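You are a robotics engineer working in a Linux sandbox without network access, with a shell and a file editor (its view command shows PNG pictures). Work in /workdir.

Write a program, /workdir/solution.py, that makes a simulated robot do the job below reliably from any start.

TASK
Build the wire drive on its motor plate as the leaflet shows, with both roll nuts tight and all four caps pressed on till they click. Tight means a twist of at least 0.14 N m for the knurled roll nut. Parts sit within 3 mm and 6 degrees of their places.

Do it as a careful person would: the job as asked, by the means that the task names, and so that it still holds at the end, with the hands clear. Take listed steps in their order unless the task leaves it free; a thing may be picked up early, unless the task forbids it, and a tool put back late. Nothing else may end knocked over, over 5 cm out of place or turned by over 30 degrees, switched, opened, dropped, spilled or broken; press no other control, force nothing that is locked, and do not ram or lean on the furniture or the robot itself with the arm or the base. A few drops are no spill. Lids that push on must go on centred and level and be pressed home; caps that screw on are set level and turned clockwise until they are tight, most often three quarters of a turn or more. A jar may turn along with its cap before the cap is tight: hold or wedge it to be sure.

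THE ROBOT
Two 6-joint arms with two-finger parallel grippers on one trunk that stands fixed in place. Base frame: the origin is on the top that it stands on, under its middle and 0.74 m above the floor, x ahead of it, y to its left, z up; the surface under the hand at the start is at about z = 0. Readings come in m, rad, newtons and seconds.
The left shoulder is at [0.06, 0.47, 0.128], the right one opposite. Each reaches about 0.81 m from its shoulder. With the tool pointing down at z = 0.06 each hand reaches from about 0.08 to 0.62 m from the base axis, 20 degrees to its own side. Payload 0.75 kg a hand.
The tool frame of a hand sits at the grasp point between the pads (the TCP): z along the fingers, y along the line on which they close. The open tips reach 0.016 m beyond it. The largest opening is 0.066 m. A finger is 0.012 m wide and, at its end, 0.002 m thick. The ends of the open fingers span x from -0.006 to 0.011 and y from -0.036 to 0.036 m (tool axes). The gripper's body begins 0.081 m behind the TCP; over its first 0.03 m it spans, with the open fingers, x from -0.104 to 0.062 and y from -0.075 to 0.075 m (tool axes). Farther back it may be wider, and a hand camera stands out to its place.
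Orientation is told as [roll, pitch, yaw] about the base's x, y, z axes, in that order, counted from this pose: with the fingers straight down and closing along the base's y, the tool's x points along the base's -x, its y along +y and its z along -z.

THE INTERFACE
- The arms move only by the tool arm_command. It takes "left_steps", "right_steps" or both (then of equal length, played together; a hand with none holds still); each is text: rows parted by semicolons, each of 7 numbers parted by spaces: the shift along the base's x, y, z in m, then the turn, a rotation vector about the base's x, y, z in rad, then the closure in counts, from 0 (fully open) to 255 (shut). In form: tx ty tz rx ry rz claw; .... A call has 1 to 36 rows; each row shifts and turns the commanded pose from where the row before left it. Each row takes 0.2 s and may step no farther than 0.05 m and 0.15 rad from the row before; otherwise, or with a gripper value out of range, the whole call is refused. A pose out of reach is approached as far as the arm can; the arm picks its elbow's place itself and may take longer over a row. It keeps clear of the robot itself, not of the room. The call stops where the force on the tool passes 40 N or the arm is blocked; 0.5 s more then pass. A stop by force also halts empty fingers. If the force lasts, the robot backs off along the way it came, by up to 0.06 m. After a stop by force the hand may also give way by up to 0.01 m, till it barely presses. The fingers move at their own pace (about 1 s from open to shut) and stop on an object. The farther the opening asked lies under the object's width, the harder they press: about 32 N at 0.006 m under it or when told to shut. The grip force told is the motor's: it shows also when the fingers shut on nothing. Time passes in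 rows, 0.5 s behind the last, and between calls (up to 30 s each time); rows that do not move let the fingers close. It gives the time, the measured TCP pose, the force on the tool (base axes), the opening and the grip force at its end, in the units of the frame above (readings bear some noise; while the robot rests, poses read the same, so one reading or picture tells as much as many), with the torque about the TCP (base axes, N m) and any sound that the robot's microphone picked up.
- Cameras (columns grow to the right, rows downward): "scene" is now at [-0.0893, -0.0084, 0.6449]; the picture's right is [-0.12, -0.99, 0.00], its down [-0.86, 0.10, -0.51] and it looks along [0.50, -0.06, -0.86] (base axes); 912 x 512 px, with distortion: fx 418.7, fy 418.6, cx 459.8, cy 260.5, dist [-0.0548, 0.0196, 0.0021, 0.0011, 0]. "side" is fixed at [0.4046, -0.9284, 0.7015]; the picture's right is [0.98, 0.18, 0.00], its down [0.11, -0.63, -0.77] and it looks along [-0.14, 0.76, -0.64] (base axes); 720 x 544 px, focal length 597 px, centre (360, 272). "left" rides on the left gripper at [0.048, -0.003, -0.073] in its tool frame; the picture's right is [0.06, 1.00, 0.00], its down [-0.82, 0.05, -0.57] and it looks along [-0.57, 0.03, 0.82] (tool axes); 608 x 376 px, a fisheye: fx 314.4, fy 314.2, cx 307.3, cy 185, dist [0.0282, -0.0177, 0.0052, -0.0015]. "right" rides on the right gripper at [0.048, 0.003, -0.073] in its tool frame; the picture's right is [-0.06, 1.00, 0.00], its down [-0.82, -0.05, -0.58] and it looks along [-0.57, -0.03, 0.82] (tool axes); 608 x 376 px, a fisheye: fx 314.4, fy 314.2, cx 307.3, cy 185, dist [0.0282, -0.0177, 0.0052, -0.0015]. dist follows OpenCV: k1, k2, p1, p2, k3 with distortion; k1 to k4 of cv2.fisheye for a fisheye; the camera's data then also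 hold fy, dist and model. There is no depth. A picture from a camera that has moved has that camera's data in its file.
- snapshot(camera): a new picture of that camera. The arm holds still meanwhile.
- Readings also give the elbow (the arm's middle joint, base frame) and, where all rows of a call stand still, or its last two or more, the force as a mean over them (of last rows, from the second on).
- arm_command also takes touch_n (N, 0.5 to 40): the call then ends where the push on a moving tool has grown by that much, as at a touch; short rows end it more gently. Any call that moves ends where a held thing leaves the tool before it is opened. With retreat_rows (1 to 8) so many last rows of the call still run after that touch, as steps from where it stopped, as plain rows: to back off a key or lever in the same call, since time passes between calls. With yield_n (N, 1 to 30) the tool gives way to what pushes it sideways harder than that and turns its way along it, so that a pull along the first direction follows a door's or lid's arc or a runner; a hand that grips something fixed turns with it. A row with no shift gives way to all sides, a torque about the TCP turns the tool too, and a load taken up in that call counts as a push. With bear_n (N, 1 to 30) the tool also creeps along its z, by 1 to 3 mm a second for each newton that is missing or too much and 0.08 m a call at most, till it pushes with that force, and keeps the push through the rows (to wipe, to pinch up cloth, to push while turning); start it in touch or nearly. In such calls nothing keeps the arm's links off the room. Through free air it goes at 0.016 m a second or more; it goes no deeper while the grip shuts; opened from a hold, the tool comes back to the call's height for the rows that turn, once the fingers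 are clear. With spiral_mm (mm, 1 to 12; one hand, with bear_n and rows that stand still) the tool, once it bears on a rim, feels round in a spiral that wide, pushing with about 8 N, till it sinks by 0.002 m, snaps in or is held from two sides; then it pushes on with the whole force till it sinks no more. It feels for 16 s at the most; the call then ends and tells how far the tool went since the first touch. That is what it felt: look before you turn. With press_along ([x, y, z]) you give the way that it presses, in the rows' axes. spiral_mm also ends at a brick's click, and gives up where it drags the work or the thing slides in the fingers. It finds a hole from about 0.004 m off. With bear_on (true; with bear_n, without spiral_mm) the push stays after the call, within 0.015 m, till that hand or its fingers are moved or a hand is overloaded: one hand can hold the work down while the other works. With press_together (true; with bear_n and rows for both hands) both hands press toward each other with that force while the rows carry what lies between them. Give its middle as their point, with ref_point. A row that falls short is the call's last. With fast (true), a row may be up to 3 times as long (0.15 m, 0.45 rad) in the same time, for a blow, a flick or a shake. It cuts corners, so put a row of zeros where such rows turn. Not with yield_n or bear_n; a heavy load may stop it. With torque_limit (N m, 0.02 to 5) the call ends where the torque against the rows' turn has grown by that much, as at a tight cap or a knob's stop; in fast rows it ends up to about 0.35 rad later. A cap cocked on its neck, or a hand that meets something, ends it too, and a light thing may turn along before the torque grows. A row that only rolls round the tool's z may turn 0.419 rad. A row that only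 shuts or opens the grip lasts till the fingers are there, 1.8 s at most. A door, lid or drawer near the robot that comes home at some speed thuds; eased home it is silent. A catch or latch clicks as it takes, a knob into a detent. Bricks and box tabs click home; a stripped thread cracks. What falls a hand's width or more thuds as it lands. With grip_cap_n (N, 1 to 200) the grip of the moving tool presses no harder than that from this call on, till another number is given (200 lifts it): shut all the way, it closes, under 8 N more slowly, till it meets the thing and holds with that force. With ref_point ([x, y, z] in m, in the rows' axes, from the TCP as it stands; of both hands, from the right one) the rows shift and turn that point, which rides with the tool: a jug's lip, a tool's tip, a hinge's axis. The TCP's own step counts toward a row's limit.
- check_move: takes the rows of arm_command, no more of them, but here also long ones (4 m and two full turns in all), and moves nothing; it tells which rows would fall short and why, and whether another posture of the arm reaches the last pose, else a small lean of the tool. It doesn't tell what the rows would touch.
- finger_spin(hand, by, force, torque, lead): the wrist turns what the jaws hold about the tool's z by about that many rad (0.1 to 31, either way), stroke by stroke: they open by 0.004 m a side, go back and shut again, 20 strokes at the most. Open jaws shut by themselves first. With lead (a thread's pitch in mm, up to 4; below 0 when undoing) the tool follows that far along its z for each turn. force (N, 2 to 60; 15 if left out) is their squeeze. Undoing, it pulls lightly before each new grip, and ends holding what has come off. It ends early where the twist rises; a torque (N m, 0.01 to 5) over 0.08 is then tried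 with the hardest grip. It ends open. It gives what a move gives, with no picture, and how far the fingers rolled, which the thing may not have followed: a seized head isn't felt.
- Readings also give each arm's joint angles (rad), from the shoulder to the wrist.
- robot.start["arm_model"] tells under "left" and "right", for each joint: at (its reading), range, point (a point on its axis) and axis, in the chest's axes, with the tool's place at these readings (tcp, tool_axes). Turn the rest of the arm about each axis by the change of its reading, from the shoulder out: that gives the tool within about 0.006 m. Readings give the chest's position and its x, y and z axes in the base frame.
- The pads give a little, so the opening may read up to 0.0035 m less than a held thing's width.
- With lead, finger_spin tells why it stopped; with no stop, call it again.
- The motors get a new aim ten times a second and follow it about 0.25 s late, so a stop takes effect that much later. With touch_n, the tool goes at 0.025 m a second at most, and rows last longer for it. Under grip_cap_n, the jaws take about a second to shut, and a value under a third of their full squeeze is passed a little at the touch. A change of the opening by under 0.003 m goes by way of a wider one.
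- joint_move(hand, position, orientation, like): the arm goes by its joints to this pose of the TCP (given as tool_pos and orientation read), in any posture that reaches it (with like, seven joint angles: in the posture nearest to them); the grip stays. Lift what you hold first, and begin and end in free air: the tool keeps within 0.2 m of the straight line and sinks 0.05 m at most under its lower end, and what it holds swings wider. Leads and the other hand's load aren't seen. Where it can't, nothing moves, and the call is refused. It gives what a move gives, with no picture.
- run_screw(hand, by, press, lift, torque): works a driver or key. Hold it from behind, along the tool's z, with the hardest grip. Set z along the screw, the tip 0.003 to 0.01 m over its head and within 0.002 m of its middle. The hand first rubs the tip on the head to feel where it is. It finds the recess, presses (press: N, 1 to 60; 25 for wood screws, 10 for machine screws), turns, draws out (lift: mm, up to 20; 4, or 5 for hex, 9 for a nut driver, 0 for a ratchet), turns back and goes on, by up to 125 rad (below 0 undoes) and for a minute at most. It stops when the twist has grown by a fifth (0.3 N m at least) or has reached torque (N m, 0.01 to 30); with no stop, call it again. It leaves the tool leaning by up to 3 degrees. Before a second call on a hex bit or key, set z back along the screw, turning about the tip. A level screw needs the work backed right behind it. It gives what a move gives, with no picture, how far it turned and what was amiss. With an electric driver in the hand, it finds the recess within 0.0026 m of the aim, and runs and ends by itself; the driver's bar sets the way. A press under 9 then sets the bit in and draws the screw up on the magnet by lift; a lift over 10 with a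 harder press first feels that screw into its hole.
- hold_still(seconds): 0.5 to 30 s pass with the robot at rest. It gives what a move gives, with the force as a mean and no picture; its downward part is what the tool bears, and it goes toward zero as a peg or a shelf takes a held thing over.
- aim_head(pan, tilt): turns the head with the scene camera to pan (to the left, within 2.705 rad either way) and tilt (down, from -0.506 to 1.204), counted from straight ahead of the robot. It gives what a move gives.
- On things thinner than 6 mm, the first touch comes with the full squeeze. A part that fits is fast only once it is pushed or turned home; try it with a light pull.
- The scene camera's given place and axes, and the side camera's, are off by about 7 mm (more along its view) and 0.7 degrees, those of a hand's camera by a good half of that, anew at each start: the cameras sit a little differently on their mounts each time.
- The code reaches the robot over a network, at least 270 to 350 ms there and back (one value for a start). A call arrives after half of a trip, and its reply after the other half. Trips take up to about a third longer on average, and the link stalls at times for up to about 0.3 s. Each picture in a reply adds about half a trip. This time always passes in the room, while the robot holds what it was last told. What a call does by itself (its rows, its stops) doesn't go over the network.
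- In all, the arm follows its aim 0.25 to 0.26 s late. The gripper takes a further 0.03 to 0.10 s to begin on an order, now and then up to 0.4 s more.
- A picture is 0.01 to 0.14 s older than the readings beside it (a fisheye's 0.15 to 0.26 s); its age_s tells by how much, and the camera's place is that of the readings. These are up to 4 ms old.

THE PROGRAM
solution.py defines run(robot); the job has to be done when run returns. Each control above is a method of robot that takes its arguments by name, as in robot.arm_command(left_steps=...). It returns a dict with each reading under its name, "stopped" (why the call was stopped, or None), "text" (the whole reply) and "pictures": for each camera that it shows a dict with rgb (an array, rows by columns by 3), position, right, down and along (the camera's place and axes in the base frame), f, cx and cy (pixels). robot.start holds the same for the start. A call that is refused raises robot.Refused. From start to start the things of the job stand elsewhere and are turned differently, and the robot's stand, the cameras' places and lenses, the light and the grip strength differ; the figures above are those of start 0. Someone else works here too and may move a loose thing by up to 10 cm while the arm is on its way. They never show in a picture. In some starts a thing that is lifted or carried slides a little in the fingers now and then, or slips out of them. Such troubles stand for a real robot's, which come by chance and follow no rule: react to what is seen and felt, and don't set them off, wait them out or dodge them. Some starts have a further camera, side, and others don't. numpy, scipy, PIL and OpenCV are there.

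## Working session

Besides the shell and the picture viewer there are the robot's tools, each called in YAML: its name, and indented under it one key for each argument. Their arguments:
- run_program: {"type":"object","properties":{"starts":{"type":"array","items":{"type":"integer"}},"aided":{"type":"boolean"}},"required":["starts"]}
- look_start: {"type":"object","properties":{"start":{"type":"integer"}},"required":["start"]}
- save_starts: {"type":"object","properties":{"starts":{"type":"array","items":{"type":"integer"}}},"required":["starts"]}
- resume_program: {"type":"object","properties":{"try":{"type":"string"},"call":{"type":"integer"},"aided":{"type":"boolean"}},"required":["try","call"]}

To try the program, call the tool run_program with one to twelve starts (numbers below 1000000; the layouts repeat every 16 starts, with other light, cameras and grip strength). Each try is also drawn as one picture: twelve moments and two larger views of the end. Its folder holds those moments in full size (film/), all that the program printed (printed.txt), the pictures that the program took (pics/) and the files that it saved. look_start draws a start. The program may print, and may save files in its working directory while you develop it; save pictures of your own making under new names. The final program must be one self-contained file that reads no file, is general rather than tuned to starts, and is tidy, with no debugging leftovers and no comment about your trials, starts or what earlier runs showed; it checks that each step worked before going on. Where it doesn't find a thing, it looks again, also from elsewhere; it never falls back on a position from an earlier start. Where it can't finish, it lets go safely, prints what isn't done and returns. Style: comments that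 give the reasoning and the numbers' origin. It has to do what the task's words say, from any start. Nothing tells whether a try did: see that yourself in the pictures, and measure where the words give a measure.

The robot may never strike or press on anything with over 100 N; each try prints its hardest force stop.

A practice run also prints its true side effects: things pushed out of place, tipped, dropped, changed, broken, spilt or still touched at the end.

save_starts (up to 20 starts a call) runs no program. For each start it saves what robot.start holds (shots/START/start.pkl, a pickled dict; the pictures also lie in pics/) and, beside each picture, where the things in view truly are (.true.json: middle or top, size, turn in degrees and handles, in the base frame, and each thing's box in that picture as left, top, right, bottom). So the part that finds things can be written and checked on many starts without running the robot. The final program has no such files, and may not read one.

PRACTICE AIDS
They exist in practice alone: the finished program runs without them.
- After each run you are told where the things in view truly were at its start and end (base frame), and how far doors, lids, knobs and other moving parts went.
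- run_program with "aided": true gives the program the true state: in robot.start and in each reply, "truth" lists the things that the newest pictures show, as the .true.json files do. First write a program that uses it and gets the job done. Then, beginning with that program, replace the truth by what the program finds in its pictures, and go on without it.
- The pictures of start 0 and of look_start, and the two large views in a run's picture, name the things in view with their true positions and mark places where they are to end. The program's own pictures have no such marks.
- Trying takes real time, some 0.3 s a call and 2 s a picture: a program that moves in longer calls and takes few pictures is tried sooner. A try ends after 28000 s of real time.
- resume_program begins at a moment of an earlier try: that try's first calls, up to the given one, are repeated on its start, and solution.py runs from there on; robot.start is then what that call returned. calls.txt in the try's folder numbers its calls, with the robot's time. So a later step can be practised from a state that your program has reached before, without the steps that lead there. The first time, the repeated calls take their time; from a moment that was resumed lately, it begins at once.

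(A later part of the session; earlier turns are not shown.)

View /workdir/tmp/a.png

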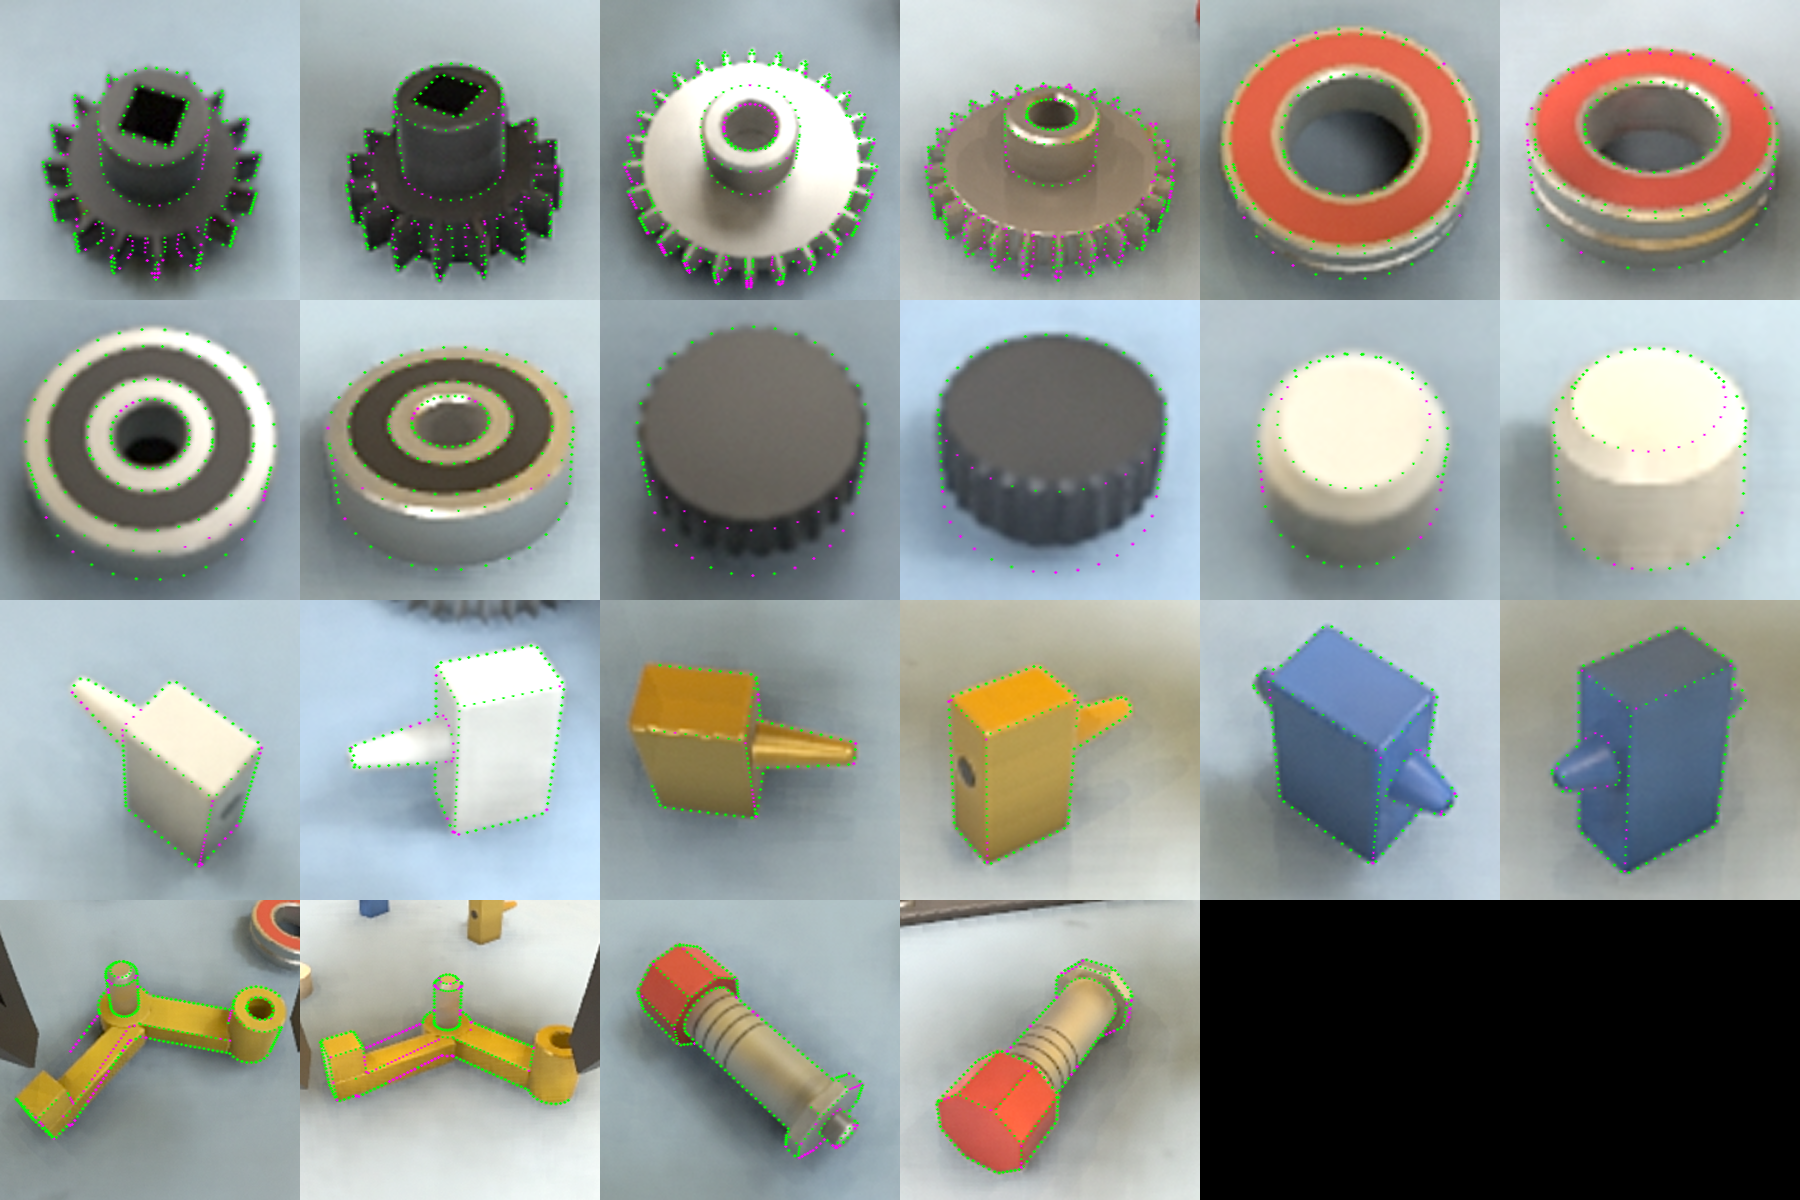

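```bash
cd /workdir; ls; ls src dev; wc -l src/* dev/*.py
```

```text
dev
pics
runs
shots
solution.py
src
start0
tmp
dev:
P.pkl
P2.pkl
abserr.py
ba.py
base0.py
camlib.py
collect_arm.py
data.py
fingerfit.py
kf_0_left.pkl
kf_0_right.pkl
kf_15_left.pkl
kf_15_right.pkl
kf_2_left.pkl
kf_2_right.pkl
kf_3_left.pkl
kf_3_right.pkl
kin0.py
kinfit.py
partfit.py
platefit.py
platefit2.py
plateviews.pkl
plot.py

src:
a_geometry.py
b_shapes.py
c_edges.py
  192 src/a_geometry.py
  131 src/b_shapes.py
  180 src/c_edges.py
   20 dev/abserr.py
   46 dev/ba.py
   24 dev/base0.py
   42 dev/camlib.py
   37 dev/collect_arm.py
   13 dev/data.py
   26 dev/fingerfit.py
   25 dev/kin0.py
   42 dev/kinfit.py
   60 dev/partfit.py
   37 dev/platefit.py
   24 dev/platefit2.py
   28 dev/plot.py
  927 total
```

```bash
cd /workdir; cat src/a_geometry.py src/b_shapes.py src/c_edges.py
```

```text
import math

import cv2
import numpy as np

MM = 0.001
DEG = math.pi / 180
UP = np.array([0.0, 0.0, 1.0])
FINGERS_DOWN = np.diag([-1.0, 1.0, -1.0])      # the tool's axes at roll = pitch = yaw = 0


# ----------------------------------------------------------------------------------------------
# Poses (4 x 4 matrices) and cameras
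# ----------------------------------------------------------------------------------------------

def rot(vector):
    return cv2.Rodrigues(np.asarray(vector, float))[0]


def rot_x(angle):
    return rot([angle, 0, 0])


def rot_y(angle):
    return rot([0, angle, 0])


def rot_z(angle):
    return rot([0, 0, angle])


def rotvec(matrix):
    skew = np.array([matrix[2, 1] - matrix[1, 2], matrix[0, 2] - matrix[2, 0], matrix[1, 0] - matrix[0, 1]]) / 2
    sine, cosine = np.linalg.norm(skew), (np.trace(matrix) - 1) / 2
    if cosine < -0.99:
        return cv2.Rodrigues(np.ascontiguousarray(matrix))[0].ravel()
    return skew if sine < 1e-9 else skew * math.atan2(sine, cosine) / sine


def pose(position=(0, 0, 0), rotation=None):
    result = np.eye(4)
    result[:3, 3] = position
    if rotation is not None:
        result[:3, :3] = rotation
    return result


def inverse(frame):
    return pose(-frame[:3, :3].T @ frame[:3, 3], frame[:3, :3].T)


def apply(frame, points):
    return np.asarray(points, float) @ frame[:3, :3].T + frame[:3, 3]


def shifted(frame, shift):
    return pose(frame[:3, 3] + shift, frame[:3, :3])


def nudged(frame, step):
    """The frame after a small step (shift, turn) that is given in its own axes."""
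    return frame @ pose(step[:3], rot(step[3:]))


def step_between(first, second):
    """The step that `nudged` needs to get from the first frame to the second."""
    relative = inverse(first) @ second
    return np.r_[relative[:3, 3], rotvec(relative[:3, :3])]


def yaw_of(frame):
    return math.atan2(frame[1, 0], frame[0, 0])


def wrap(angle, period=2 * math.pi):
    return (angle + period / 2) % period - period / 2


def unit(vectors):
    vectors = np.asarray(vectors, float)
    return vectors / (np.linalg.norm(vectors, axis=-1, keepdims=True) + 1e-12)


class Picture:
    """A picture with its lens. `told` is the camera's pose as the robot gives it."""

    def __init__(self, data):
        self.rgb = np.ascontiguousarray(data["rgb"], dtype=np.uint8)
        self.height, self.width = self.rgb.shape[:2]
        left, _, right = np.linalg.svd(np.array([data["right"], data["down"], data["along"]], float).T)
        self.told = pose(data["position"], left @ right)
        self.focal = np.array([data["f"], data.get("fy", data["f"])], float)
        self.centre = np.array([data["cx"], data["cy"]], float)
        self.dist = np.array(data.get("dist", np.zeros(5)), float)
        self.fisheye = data.get("model") == "fisheye"

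    def project(self, points):
        """Pixels of points that are given in the camera's axes."""
        k = self.dist
        if self.fisheye:
            radius = np.hypot(points[..., 0], points[..., 1]) + 1e-12
            angle = np.minimum(np.arctan2(radius, points[..., 2]), 1.5)
            a2 = angle * angle
            scale = angle * (1 + a2 * (k[0] + a2 * (k[1] + a2 * (k[2] + a2 * k[3])))) / radius
            plane = scale[..., None] * points[..., :2]
        else:
            depth = np.maximum(points[..., 2], 0.02)
            x, y = points[..., 0] / depth, points[..., 1] / depth
            r2 = np.minimum(x * x + y * y, 4.0)
            gain = 1 + r2 * (k[0] + r2 * (k[1] + r2 * k[4]))
            plane = np.stack([x * gain + 2 * k[2] * x * y + k[3] * (r2 + 2 * x * x),
                              y * gain + k[2] * (r2 + 2 * y * y) + 2 * k[3] * x * y], -1)
        return plane * self.focal + self.centre

    def rays(self, pixels):
        """Unit rays through pixels, in the camera's axes."""
        plane = (np.asarray(pixels, float) - self.centre) / self.focal
        k = self.dist
        if self.fisheye:
            bent = np.linalg.norm(plane, axis=-1) + 1e-12
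            angle = bent
            for _ in range(5):
                a2 = angle * angle
                angle = bent / (1 + a2 * (k[0] + a2 * (k[1] + a2 * (k[2] + a2 * k[3]))))
            return np.concatenate([plane * (np.sin(angle) / bent)[..., None], np.cos(angle)[..., None]], -1)
        flat = cv2.undistortPoints(plane.reshape(-1, 1, 2), np.eye(3), k).reshape(plane.shape)
        return unit(np.concatenate([flat, np.ones_like(flat[..., :1])], -1))


# ----------------------------------------------------------------------------------------------
# The arm's kinematics
# ----------------------------------------------------------------------------------------------

class Kinematics:
    """Waist, shoulder, elbow and a spherical wrist, with lengths and limits from robot.start."""

    JOINTS = [0, 1, 3, 4, 5, 6]                # the third entry of arm_model is a dummy
    AXES = (2, 1, 1, 2, 1, 2)                  # each joint turns about its link's z or y

    def __init__(self, start, side):
        model = start["arm_model"][side]
        chest = np.array(start["chest position"], float)
        points = np.array(model["point"], float)[self.JOINTS] + chest
        left, _, right = np.linalg.svd(np.array(model["tool_axes"], float).T)
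        tool = pose(np.array(model["tcp"]) + chest, left @ right)
        self.shoulder = points[1]
        self.upper_arm = np.linalg.norm(points[2] - points[1])
        self.forearm = np.linalg.norm(points[4] - points[2])
        self.hand = np.linalg.norm(tool[:3, 3] - points[4])
        angles = self.solve(tool)
        signs = np.sign(np.sum(self.jacobian(angles)[3:].T * np.array(model["axis"])[self.JOINTS], axis=1))
        room = np.array(model["range"])[self.JOINTS] - np.array(model["at"])[self.JOINTS, None]
        self.limits = np.sort(angles[:, None] + signs[:, None] * room, axis=1)

    def links(self, angles):
        """The frame behind each joint, and last the tool's."""
        frames, frame = [], pose(self.shoulder)
        for axis, length, angle in zip(self.AXES, (0, 0, self.upper_arm, self.forearm, 0, 0), angles):
            c, s = math.cos(angle), math.sin(angle)
            if axis == 2:
                frame = frame @ np.array([[c, -s, 0, 0], [s, c, 0, 0], [0, 0, 1, length], [0, 0, 0, 1]])
            else:
                frame = frame @ np.array([[c, 0, s, 0], [0, 1, 0, 0], [-s, 0, c, length], [0, 0, 0, 1]])
            frames.append(frame)
        return frames + [shifted(frame, frame[:3, 2] * self.hand)]

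    def tool(self, angles):
        return self.links(angles)[-1]

    def jacobian(self, angles):
        frames = self.links(angles)
        axes = np.array([frame[:3, axis] for frame, axis in zip(frames, self.AXES)])
        levers = frames[-1][:3, 3] - np.array([frame[:3, 3] for frame in frames[:6]])
        return np.vstack([np.cross(axes, levers).T, axes.T])

    def solve(self, tool):
        """Joint angles with the elbow up, or None out of reach."""
        wrist = tool[:3, 3] - tool[:3, 2] * self.hand - self.shoulder
        cosine = (wrist @ wrist - self.upper_arm ** 2 - self.forearm ** 2) / (2 * self.upper_arm * self.forearm)
        if cosine > 1.01:
            return None
        elbow = math.acos(min(cosine, 0.9999))
        waist = math.atan2(wrist[1], wrist[0])
        shoulder = (math.atan2(math.hypot(wrist[0], wrist[1]), wrist[2])
                    - math.atan2(self.forearm * math.sin(elbow), self.upper_arm + self.forearm * math.cos(elbow)))
        rest = (rot_z(waist) @ rot_y(shoulder + elbow)).T @ tool[:3, :3]
        return np.array([waist, shoulder, elbow, math.atan2(rest[1, 2], rest[0, 2]),
                         math.acos(np.clip(rest[2, 2], -1, 1)), math.atan2(rest[2, 1], -rest[2, 0])])

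    def within_limits(self, angles, margin):
        return (angles is not None and np.all(angles > self.limits[:, 0] + margin)
                and np.all(angles < self.limits[:, 1] - margin))
from a_geometry import *


# ----------------------------------------------------------------------------------------------
# Shapes: rigid sets of convex solids, used to predict pictures and to check clearances
# ----------------------------------------------------------------------------------------------

# Rough colours under white light. Only the sense of the contrast between two of them is relied on.
COLOURS = {
    "table": (140, 165, 190), "plate": (135, 135, 130), "steel": (160, 158, 150), "black": (45, 45, 45),
    "base": (70, 70, 70), "hole": (60, 60, 60), "white": (225, 220, 210), "red": (210, 65, 55),
    "orange": (225, 100, 40), "yellow": (225, 180, 40), "brass": (185, 135, 35), "blue": (55, 95, 170),
    "green": (45, 150, 70), "finger": (50, 50, 50), "unknown": (128, 128, 128),
}
MATERIALS = list(COLOURS)
MATERIAL = {name: index for index, name in enumerate(MATERIALS)}
ROUND = 32                                     # corners of a ring that stands for a circle


class Solid:
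    """The convex body through a stack of rings with equally many corners (in mm)."""

    def __init__(self, rings, material, spacing=1.6):
        self.rings = np.array(rings, float) * MM
        self.material = MATERIAL[material]
        self.spacing = spacing * MM
        self.corners = self.rings.reshape(-1, 3)
        self.centre = self.corners.mean(axis=0)
        self.radius = np.linalg.norm(self.corners - self.centre, axis=1).max()
        here, beside = self.rings, np.roll(self.rings, -1, axis=1)
        sides = np.cross(beside[1:] - here[:-1], here[1:] - beside[:-1]).reshape(-1, 3)
        ends = np.cross(here[[0, -1]], beside[[0, -1]]).sum(axis=1)
        anchors = np.vstack([here[:-1].reshape(-1, 3), here[[0, -1], 0]])
        normals = unit(np.vstack([sides, ends]) * 1e6)
        self.normals = normals * np.sign(np.sum(normals * (anchors - self.centre), axis=1))[:, None]
        self.offsets = np.sum(self.normals * anchors, axis=1)

    def moved(self, position=(0, 0, 0), rotation=None):
        return Solid(apply(pose(position, rotation), self.rings / MM), MATERIALS[self.material], self.spacing / MM)

    def edge_samples(self):
        """Rows of point, tangent, the two faces' normals, and 1 where the edge is only a facet of a round side."""
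        count, corners = self.rings.shape[:2]
        smooth = corners == ROUND
        sides = self.normals[:-2].reshape(count - 1, corners, 3)
        rows = []

        def line(start, end, first, second, facet):
            number = max(1, int(np.linalg.norm(end - start) / self.spacing + 0.31))
            for i in range(number):
                rows.append(np.r_[start + (end - start) * (i + 0.5) / number, unit(end - start), first, second, facet])

        for i, ring in enumerate(self.rings):
            stride = max(1, int(self.spacing / (np.linalg.norm(ring[1] - ring[0]) + 1e-9) + 0.31))
            for j in range(corners):
                below = sides[i - 1, j] if i > 0 else self.normals[-2]
                above = sides[i, j] if i < count - 1 else self.normals[-1]
                if not smooth:
                    line(ring[j], ring[(j + 1) % corners], below, above, 0)
                elif j % stride == 0:
                    rows.append(np.r_[ring[j], unit(ring[(j + 1) % corners] - ring[j - 1]), below, above, 0])
                if i < count - 1:
                    line(ring[j], self.rings[i + 1, j], sides[i, j - 1], sides[i, j], smooth)
        return np.array(rows)


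def rectangle(x0, x1, y0, y1, z):
    return [(x0, y0, z), (x1, y0, z), (x1, y1, z), (x0, y1, z)]


def block(x0, x1, y0, y1, z0, z1, material, spacing=1.6):
    return Solid([rectangle(x0, x1, y0, y1, z0), rectangle(x0, x1, y0, y1, z1)], material, spacing)


def turned(profile, material, x=0.0, y=0.0, corners=ROUND):
    """A body of revolution from (radius, height) pairs; with few corners, a prism with a flat towards x."""
    angles = (np.arange(corners) + 0.5) * 2 * math.pi / corners
    return Solid([np.c_[x + r * np.cos(angles), y + r * np.sin(angles), np.full(corners, z)] for r, z in profile],
                 material)


def disc(radius, z0, z1, material, x=0.0, y=0.0):
    return turned([(radius, z0), (radius, z1)], material, x, y)


class Shape:
    def __init__(self, solids):
        self.solids = list(solids)
        self.corners = np.vstack([solid.corners for solid in self.solids])
        self.centre = (self.corners.min(axis=0) + self.corners.max(axis=0)) / 2
        self.radius = np.linalg.norm(self.corners - self.centre, axis=1).max()
        samples = [solid.edge_samples() for solid in self.solids]
        self.edges = np.vstack(samples)
        self.edge_solid = np.repeat(np.arange(len(samples)), [len(rows) for rows in samples])

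    def distance(self, points):
        """A lower bound of each point's distance from the shape; negative inside."""
        result = np.full(len(points), np.inf)
        for solid in self.solids:
            result = np.minimum(result, (points @ solid.normals.T - solid.offsets).max(axis=1))
        return result


def cast(bodies, rays):
    """What each ray from the origin meets first among (shape, pose) pairs.

    Gives the range, the body's and the solid's index (-1 for nothing), the material and the face's normal.
    """
    count = len(rays)
    depth, normal = np.full(count, np.inf), np.zeros((count, 3))
    body_index, solid_index = np.full(count, -1), np.full(count, -1)
    material = np.full(count, MATERIAL["table"])
    for b, (shape, frame) in enumerate(bodies):
        origin, local = inverse(frame)[:3, 3], rays @ frame[:3, :3]
        for s, solid in enumerate(shape.solids):
            towards = solid.centre - origin
            along = local @ towards
            near = np.flatnonzero((towards @ towards - along * along < solid.radius ** 2) & (along > -solid.radius))
            if not len(near):
                continue
            slope = local[near] @ solid.normals.T
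            slope[slope == 0] = 1e-12
            reach = (solid.offsets - solid.normals @ origin) / slope
            entries = np.where(slope < 0, reach, -np.inf)
            face, enter = entries.argmax(axis=1), entries.max(axis=1)
            leave = np.where(slope > 0, reach, np.inf).min(axis=1)
            hit = (enter < leave) & (leave > 0) & (enter < depth[near])
            rows = near[hit]
            depth[rows], body_index[rows], solid_index[rows], material[rows] = enter[hit], b, s, solid.material
            normal[rows] = solid.normals[face[hit]] @ frame[:3, :3].T
    return depth, body_index, solid_index, material, normal
from b_shapes import *


# ----------------------------------------------------------------------------------------------
# Fitting a shape's pose to the edges in a picture
# ----------------------------------------------------------------------------------------------

def contrast_table():
    """For each pair of materials, the way the colour must change from the first to the second (0: any way).

    Black is darker than anything under any light, and paint keeps its hue; bare metal may look like anything.
    """
    paints = ("red", "orange", "yellow", "brass", "blue", "green")
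    table = np.zeros((len(MATERIALS), len(MATERIALS), 3), np.float32)
    for a, first in enumerate(MATERIALS):
        for b, second in enumerate(MATERIALS):
            change = np.subtract(COLOURS[second], COLOURS[first]).astype(float)
            dark = [name in ("black", "finger") for name in (first, second)]
            if first == second or all(dark) or "hole" in (first, second):
                continue
            if {first, second} == {"blue", "table"}:
                table[a, b] = unit(change)
            elif first in paints or second in paints:
                table[a, b] = unit(change - change.mean())
            elif any(dark) and "steel" not in (first, second):
                table[a, b] = unit(change)
    return table


CONTRAST = contrast_table()


def gradients(picture):
    """Colour change per pixel along columns and rows, relative to the brightness nearby."""
    if not hasattr(picture, "slopes"):
        image = cv2.GaussianBlur(picture.rgb.astype(np.float32), (0, 0), 0.6)
        level = cv2.blur(image.mean(axis=2), (25, 25))[..., None] + 50.0
        picture.slopes = [cv2.Scharr(image, -1, *order) * (5.0 / level) for order in ((1, 0), (0, 1))]
    return picture.slopes


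def edge_strength(along_columns, along_rows, normal, contrast):
    """How strongly the colour changes across an edge's normal, in the expected sense and not along the edge."""
    nx, ny = normal[..., :1], normal[..., 1:]
    across, along = along_columns * nx + along_rows * ny, along_rows * nx - along_columns * ny
    size = np.sqrt(np.einsum("...c,...c->...", across, across))
    askew = np.sqrt(np.einsum("...c,...c->...", along, along))
    sense = np.einsum("...c,...c->...", across, np.broadcast_to(contrast, across.shape)) >= -0.05 * size
    return size, np.maximum(size - 1.3 * askew, 0) * sense


def saturate(strength):
    """0 for the grain of a picture (under 2 levels per pixel), towards 1 for any clear edge."""
    strength = np.maximum(strength - 2.0, 0)
    return strength / (strength + 6.0)


class Outline:
    """The edges that `bodies`, a list of (shape, pose in a common frame), show with that frame at `frame`."""

    def __init__(self, picture, bodies, frame, others=(), creases=0.4):
        self.picture = picture
        rows = np.vstack([np.c_[apply(at, shape.edges[:, :3]),
                                (shape.edges[:, 3:12].reshape(-1, 3) @ at[:3, :3].T).reshape(-1, 9),
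                                shape.edges[:, 12], np.full(len(shape.edges), b), shape.edge_solid]
                          for b, (shape, at) in enumerate(bodies)])
        view = inverse(frame)[:3, 3] - rows[:, :3]
        first, second = np.sum(rows[:, 6:9] * view, axis=1) > 0, np.sum(rows[:, 9:12] * view, axis=1) > 0
        rows = rows[np.where(rows[:, 12] > 0, first != second, first | second)]
        points = apply(frame, rows[:, :3])
        pixels = picture.project(points)
        inside = np.all((pixels > 4) & (pixels < (picture.width - 5, picture.height - 5)), axis=1)
        rows, points, pixels = rows[inside], points[inside], pixels[inside]
        tangent = unit(picture.project(points + rows[:, 3:6] @ frame[:3, :3].T * 1e-5) - pixels)
        normal = np.c_[-tangent[:, 1], tangent[:, 0]]

        # A ray to either side of each sample tells whether it is in view and what it parts.
        scene = [(shape, frame @ at) for shape, at in bodies] + list(others)
        rays = picture.rays(np.vstack([pixels - 1.2 * normal, pixels + 1.2 * normal])) if len(rows) else points
        depth, body, solid, material, face = (np.stack(np.split(value, 2)) for value in cast(scene, rays))
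        distance = np.linalg.norm(points, axis=1)
        own = (body == rows[:, 13]) & (solid == rows[:, 14])
        slack = 0.0015 + 4 * distance / picture.focal[0]
        visible = own.any(axis=0) & np.all(own | (depth > distance - slack), axis=0)
        visible &= np.all(material != MATERIAL["unknown"], axis=0)
        folded = (np.sum(face[0] * face[1], axis=1) < 0.8) | (depth.max(axis=0) > distance + 2 * slack)
        weight = np.where(material[0] != material[1], 1.0, creases * folded) * visible
        keep = weight > 0
        self.points, self.pixels, self.normal, self.weight = rows[keep, :3], pixels[keep], normal[keep], weight[keep]
        self.material = material[:, keep]
        self.body = rows[keep, 13].astype(int)
        self.contrast = CONTRAST[self.material[0], self.material[1]]

    def shift_scores(self, reach, samples=160):
        """The mean edge response for every shift of the whole outline by up to `reach` pixels."""
        size = 2 * reach + 1
        total = np.zeros((size, size), np.float32)
        chosen = np.unique(np.linspace(0, len(self.points) - 1, samples).astype(int)) if len(self.points) else []
        slopes = gradients(self.picture)
        for i in chosen:
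            column, row = np.rint(self.pixels[i]).astype(int) - reach
            top, left = max(row, 0), max(column, 0)
            windows = [slope[top:row + size, left:column + size] for slope in slopes]
            response = saturate(edge_strength(*windows, self.normal[i].astype(np.float32), self.contrast[i])[1])
            total[top - row:top - row + response.shape[0], left - column:left - column + response.shape[1]] += (
                self.weight[i] * response)
        return cv2.GaussianBlur(total, (0, 0), 1.0) / max(self.weight[chosen].sum(), 1.0)

    def candidates(self, reach):
        """Offsets along each normal at which the picture has an edge, and how clear each one is."""
        offsets = np.arange(-reach, reach + 0.01, 0.5)
        grid = (self.pixels[:, None] + offsets[None, :, None] * self.normal[:, None]).astype(np.float32)
        samples = [cv2.remap(slope, grid, None, cv2.INTER_CUBIC) for slope in gradients(self.picture)]
        size, strength = edge_strength(*samples, self.normal[:, None], self.contrast[:, None])
        before, middle, after = size[:, :-4], size[:, 2:-2], size[:, 4:]
        peak = (middle >= size[:, 1:-3]) & (middle > size[:, 3:-1])
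        fine = 0.5 * (after - before) / np.maximum(2 * middle - before - after, 1e-3)
        return offsets[2:-2] + np.clip(fine, -0.5, 0.5), saturate(strength[:, 2:-2]) * peak


class Fit:
    """A fitted pose, the information matrix of its step (own axes), and the share of edges that were found."""

    def __init__(self, frame, information=np.zeros((6, 6)), score=0.0, count=0):
        self.frame, self.information, self.score, self.count = frame, information, score, count


def pixel_slopes(picture, frame, points):
    """Pixels of points and their derivatives by a step of the frame."""
    seen = apply(frame, points)
    pixels = picture.project(seen)
    by_shift = np.stack([(picture.project(seen + frame[:3, k] * 1e-5) - pixels) / 1e-5 for k in range(3)], axis=2)
    return pixels, np.concatenate([by_shift, np.cross(points[:, None], by_shift)], axis=2)


def sure(*sigmas):
    """Information matrix from standard deviations."""
    return np.diag(1.0 / np.square(sigmas))


def fit_edges(picture, bodies, frame, prior, others=(), search=0, creases=0.4, centre=None, widths=(3.0, 1.2)):
    """Moves `frame` (in the camera's axes) till the bodies' edges lie on the picture's.

    `prior` is the information about the pose `centre` (the start, if left out); `search` is how many pixels
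    the whole outline is first slid about; `widths` are the pixel distances within which edges attract.
    """
    centre = frame if centre is None else centre
    noise = 1.2                                # px; neighbouring samples share their errors
    if search:
        outline = Outline(picture, bodies, frame, others, creases)
        if len(outline.points) < 8:
            return Fit(frame)
        scores = outline.shift_scores(search)
        shift = np.array(np.unravel_index(scores.argmax(), scores.shape)[::-1]) - search
        for _ in range(2):
            pixels, slopes = pixel_slopes(picture, frame, outline.points)
            slopes = slopes.reshape(-1, 6)
            frame = nudged(frame, np.linalg.solve(slopes.T @ slopes / len(pixels) * 4 + prior,
                                                  slopes.T @ (outline.pixels + shift - pixels).ravel() / len(pixels) * 4))
    result = Fit(frame)
    for width in widths:
        outline = Outline(picture, bodies, frame, others, creases)
        if len(outline.points) < 8:
            return Fit(frame)
        places, clearness = outline.candidates(math.ceil(2.5 * width) + 1)
        every = np.arange(len(places))
        for sigma in width * np.array([1.0, 0.85, 0.7, 0.6, 0.5, 0.5]):
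            pixels, slopes = pixel_slopes(picture, frame, outline.points)
            gaps = places - np.sum((pixels - outline.pixels) * outline.normal, axis=1)[:, None]
            pull = clearness * np.exp(-0.5 * (gaps / sigma) ** 2)
            best = pull.argmax(axis=1)
            gap, weight = gaps[every, best], pull[every, best] * outline.weight / noise ** 2
            across = np.einsum("nk,nkj->nj", outline.normal, slopes)
            information = across.T @ (across * weight[:, None])
            frame = nudged(frame, np.linalg.solve(information + prior,
                                                  across.T @ (weight * gap) + prior @ step_between(frame, centre)))
        found = np.minimum(clearness[every, best] * 2.0, 1.0) * np.exp(-0.5 * gap ** 2)
        result = Fit(frame, information, float(found @ outline.weight / outline.weight.sum()), len(found))
        result.outline, result.gap, result.found, result.weight = outline, gap, found, weight
    return result
```

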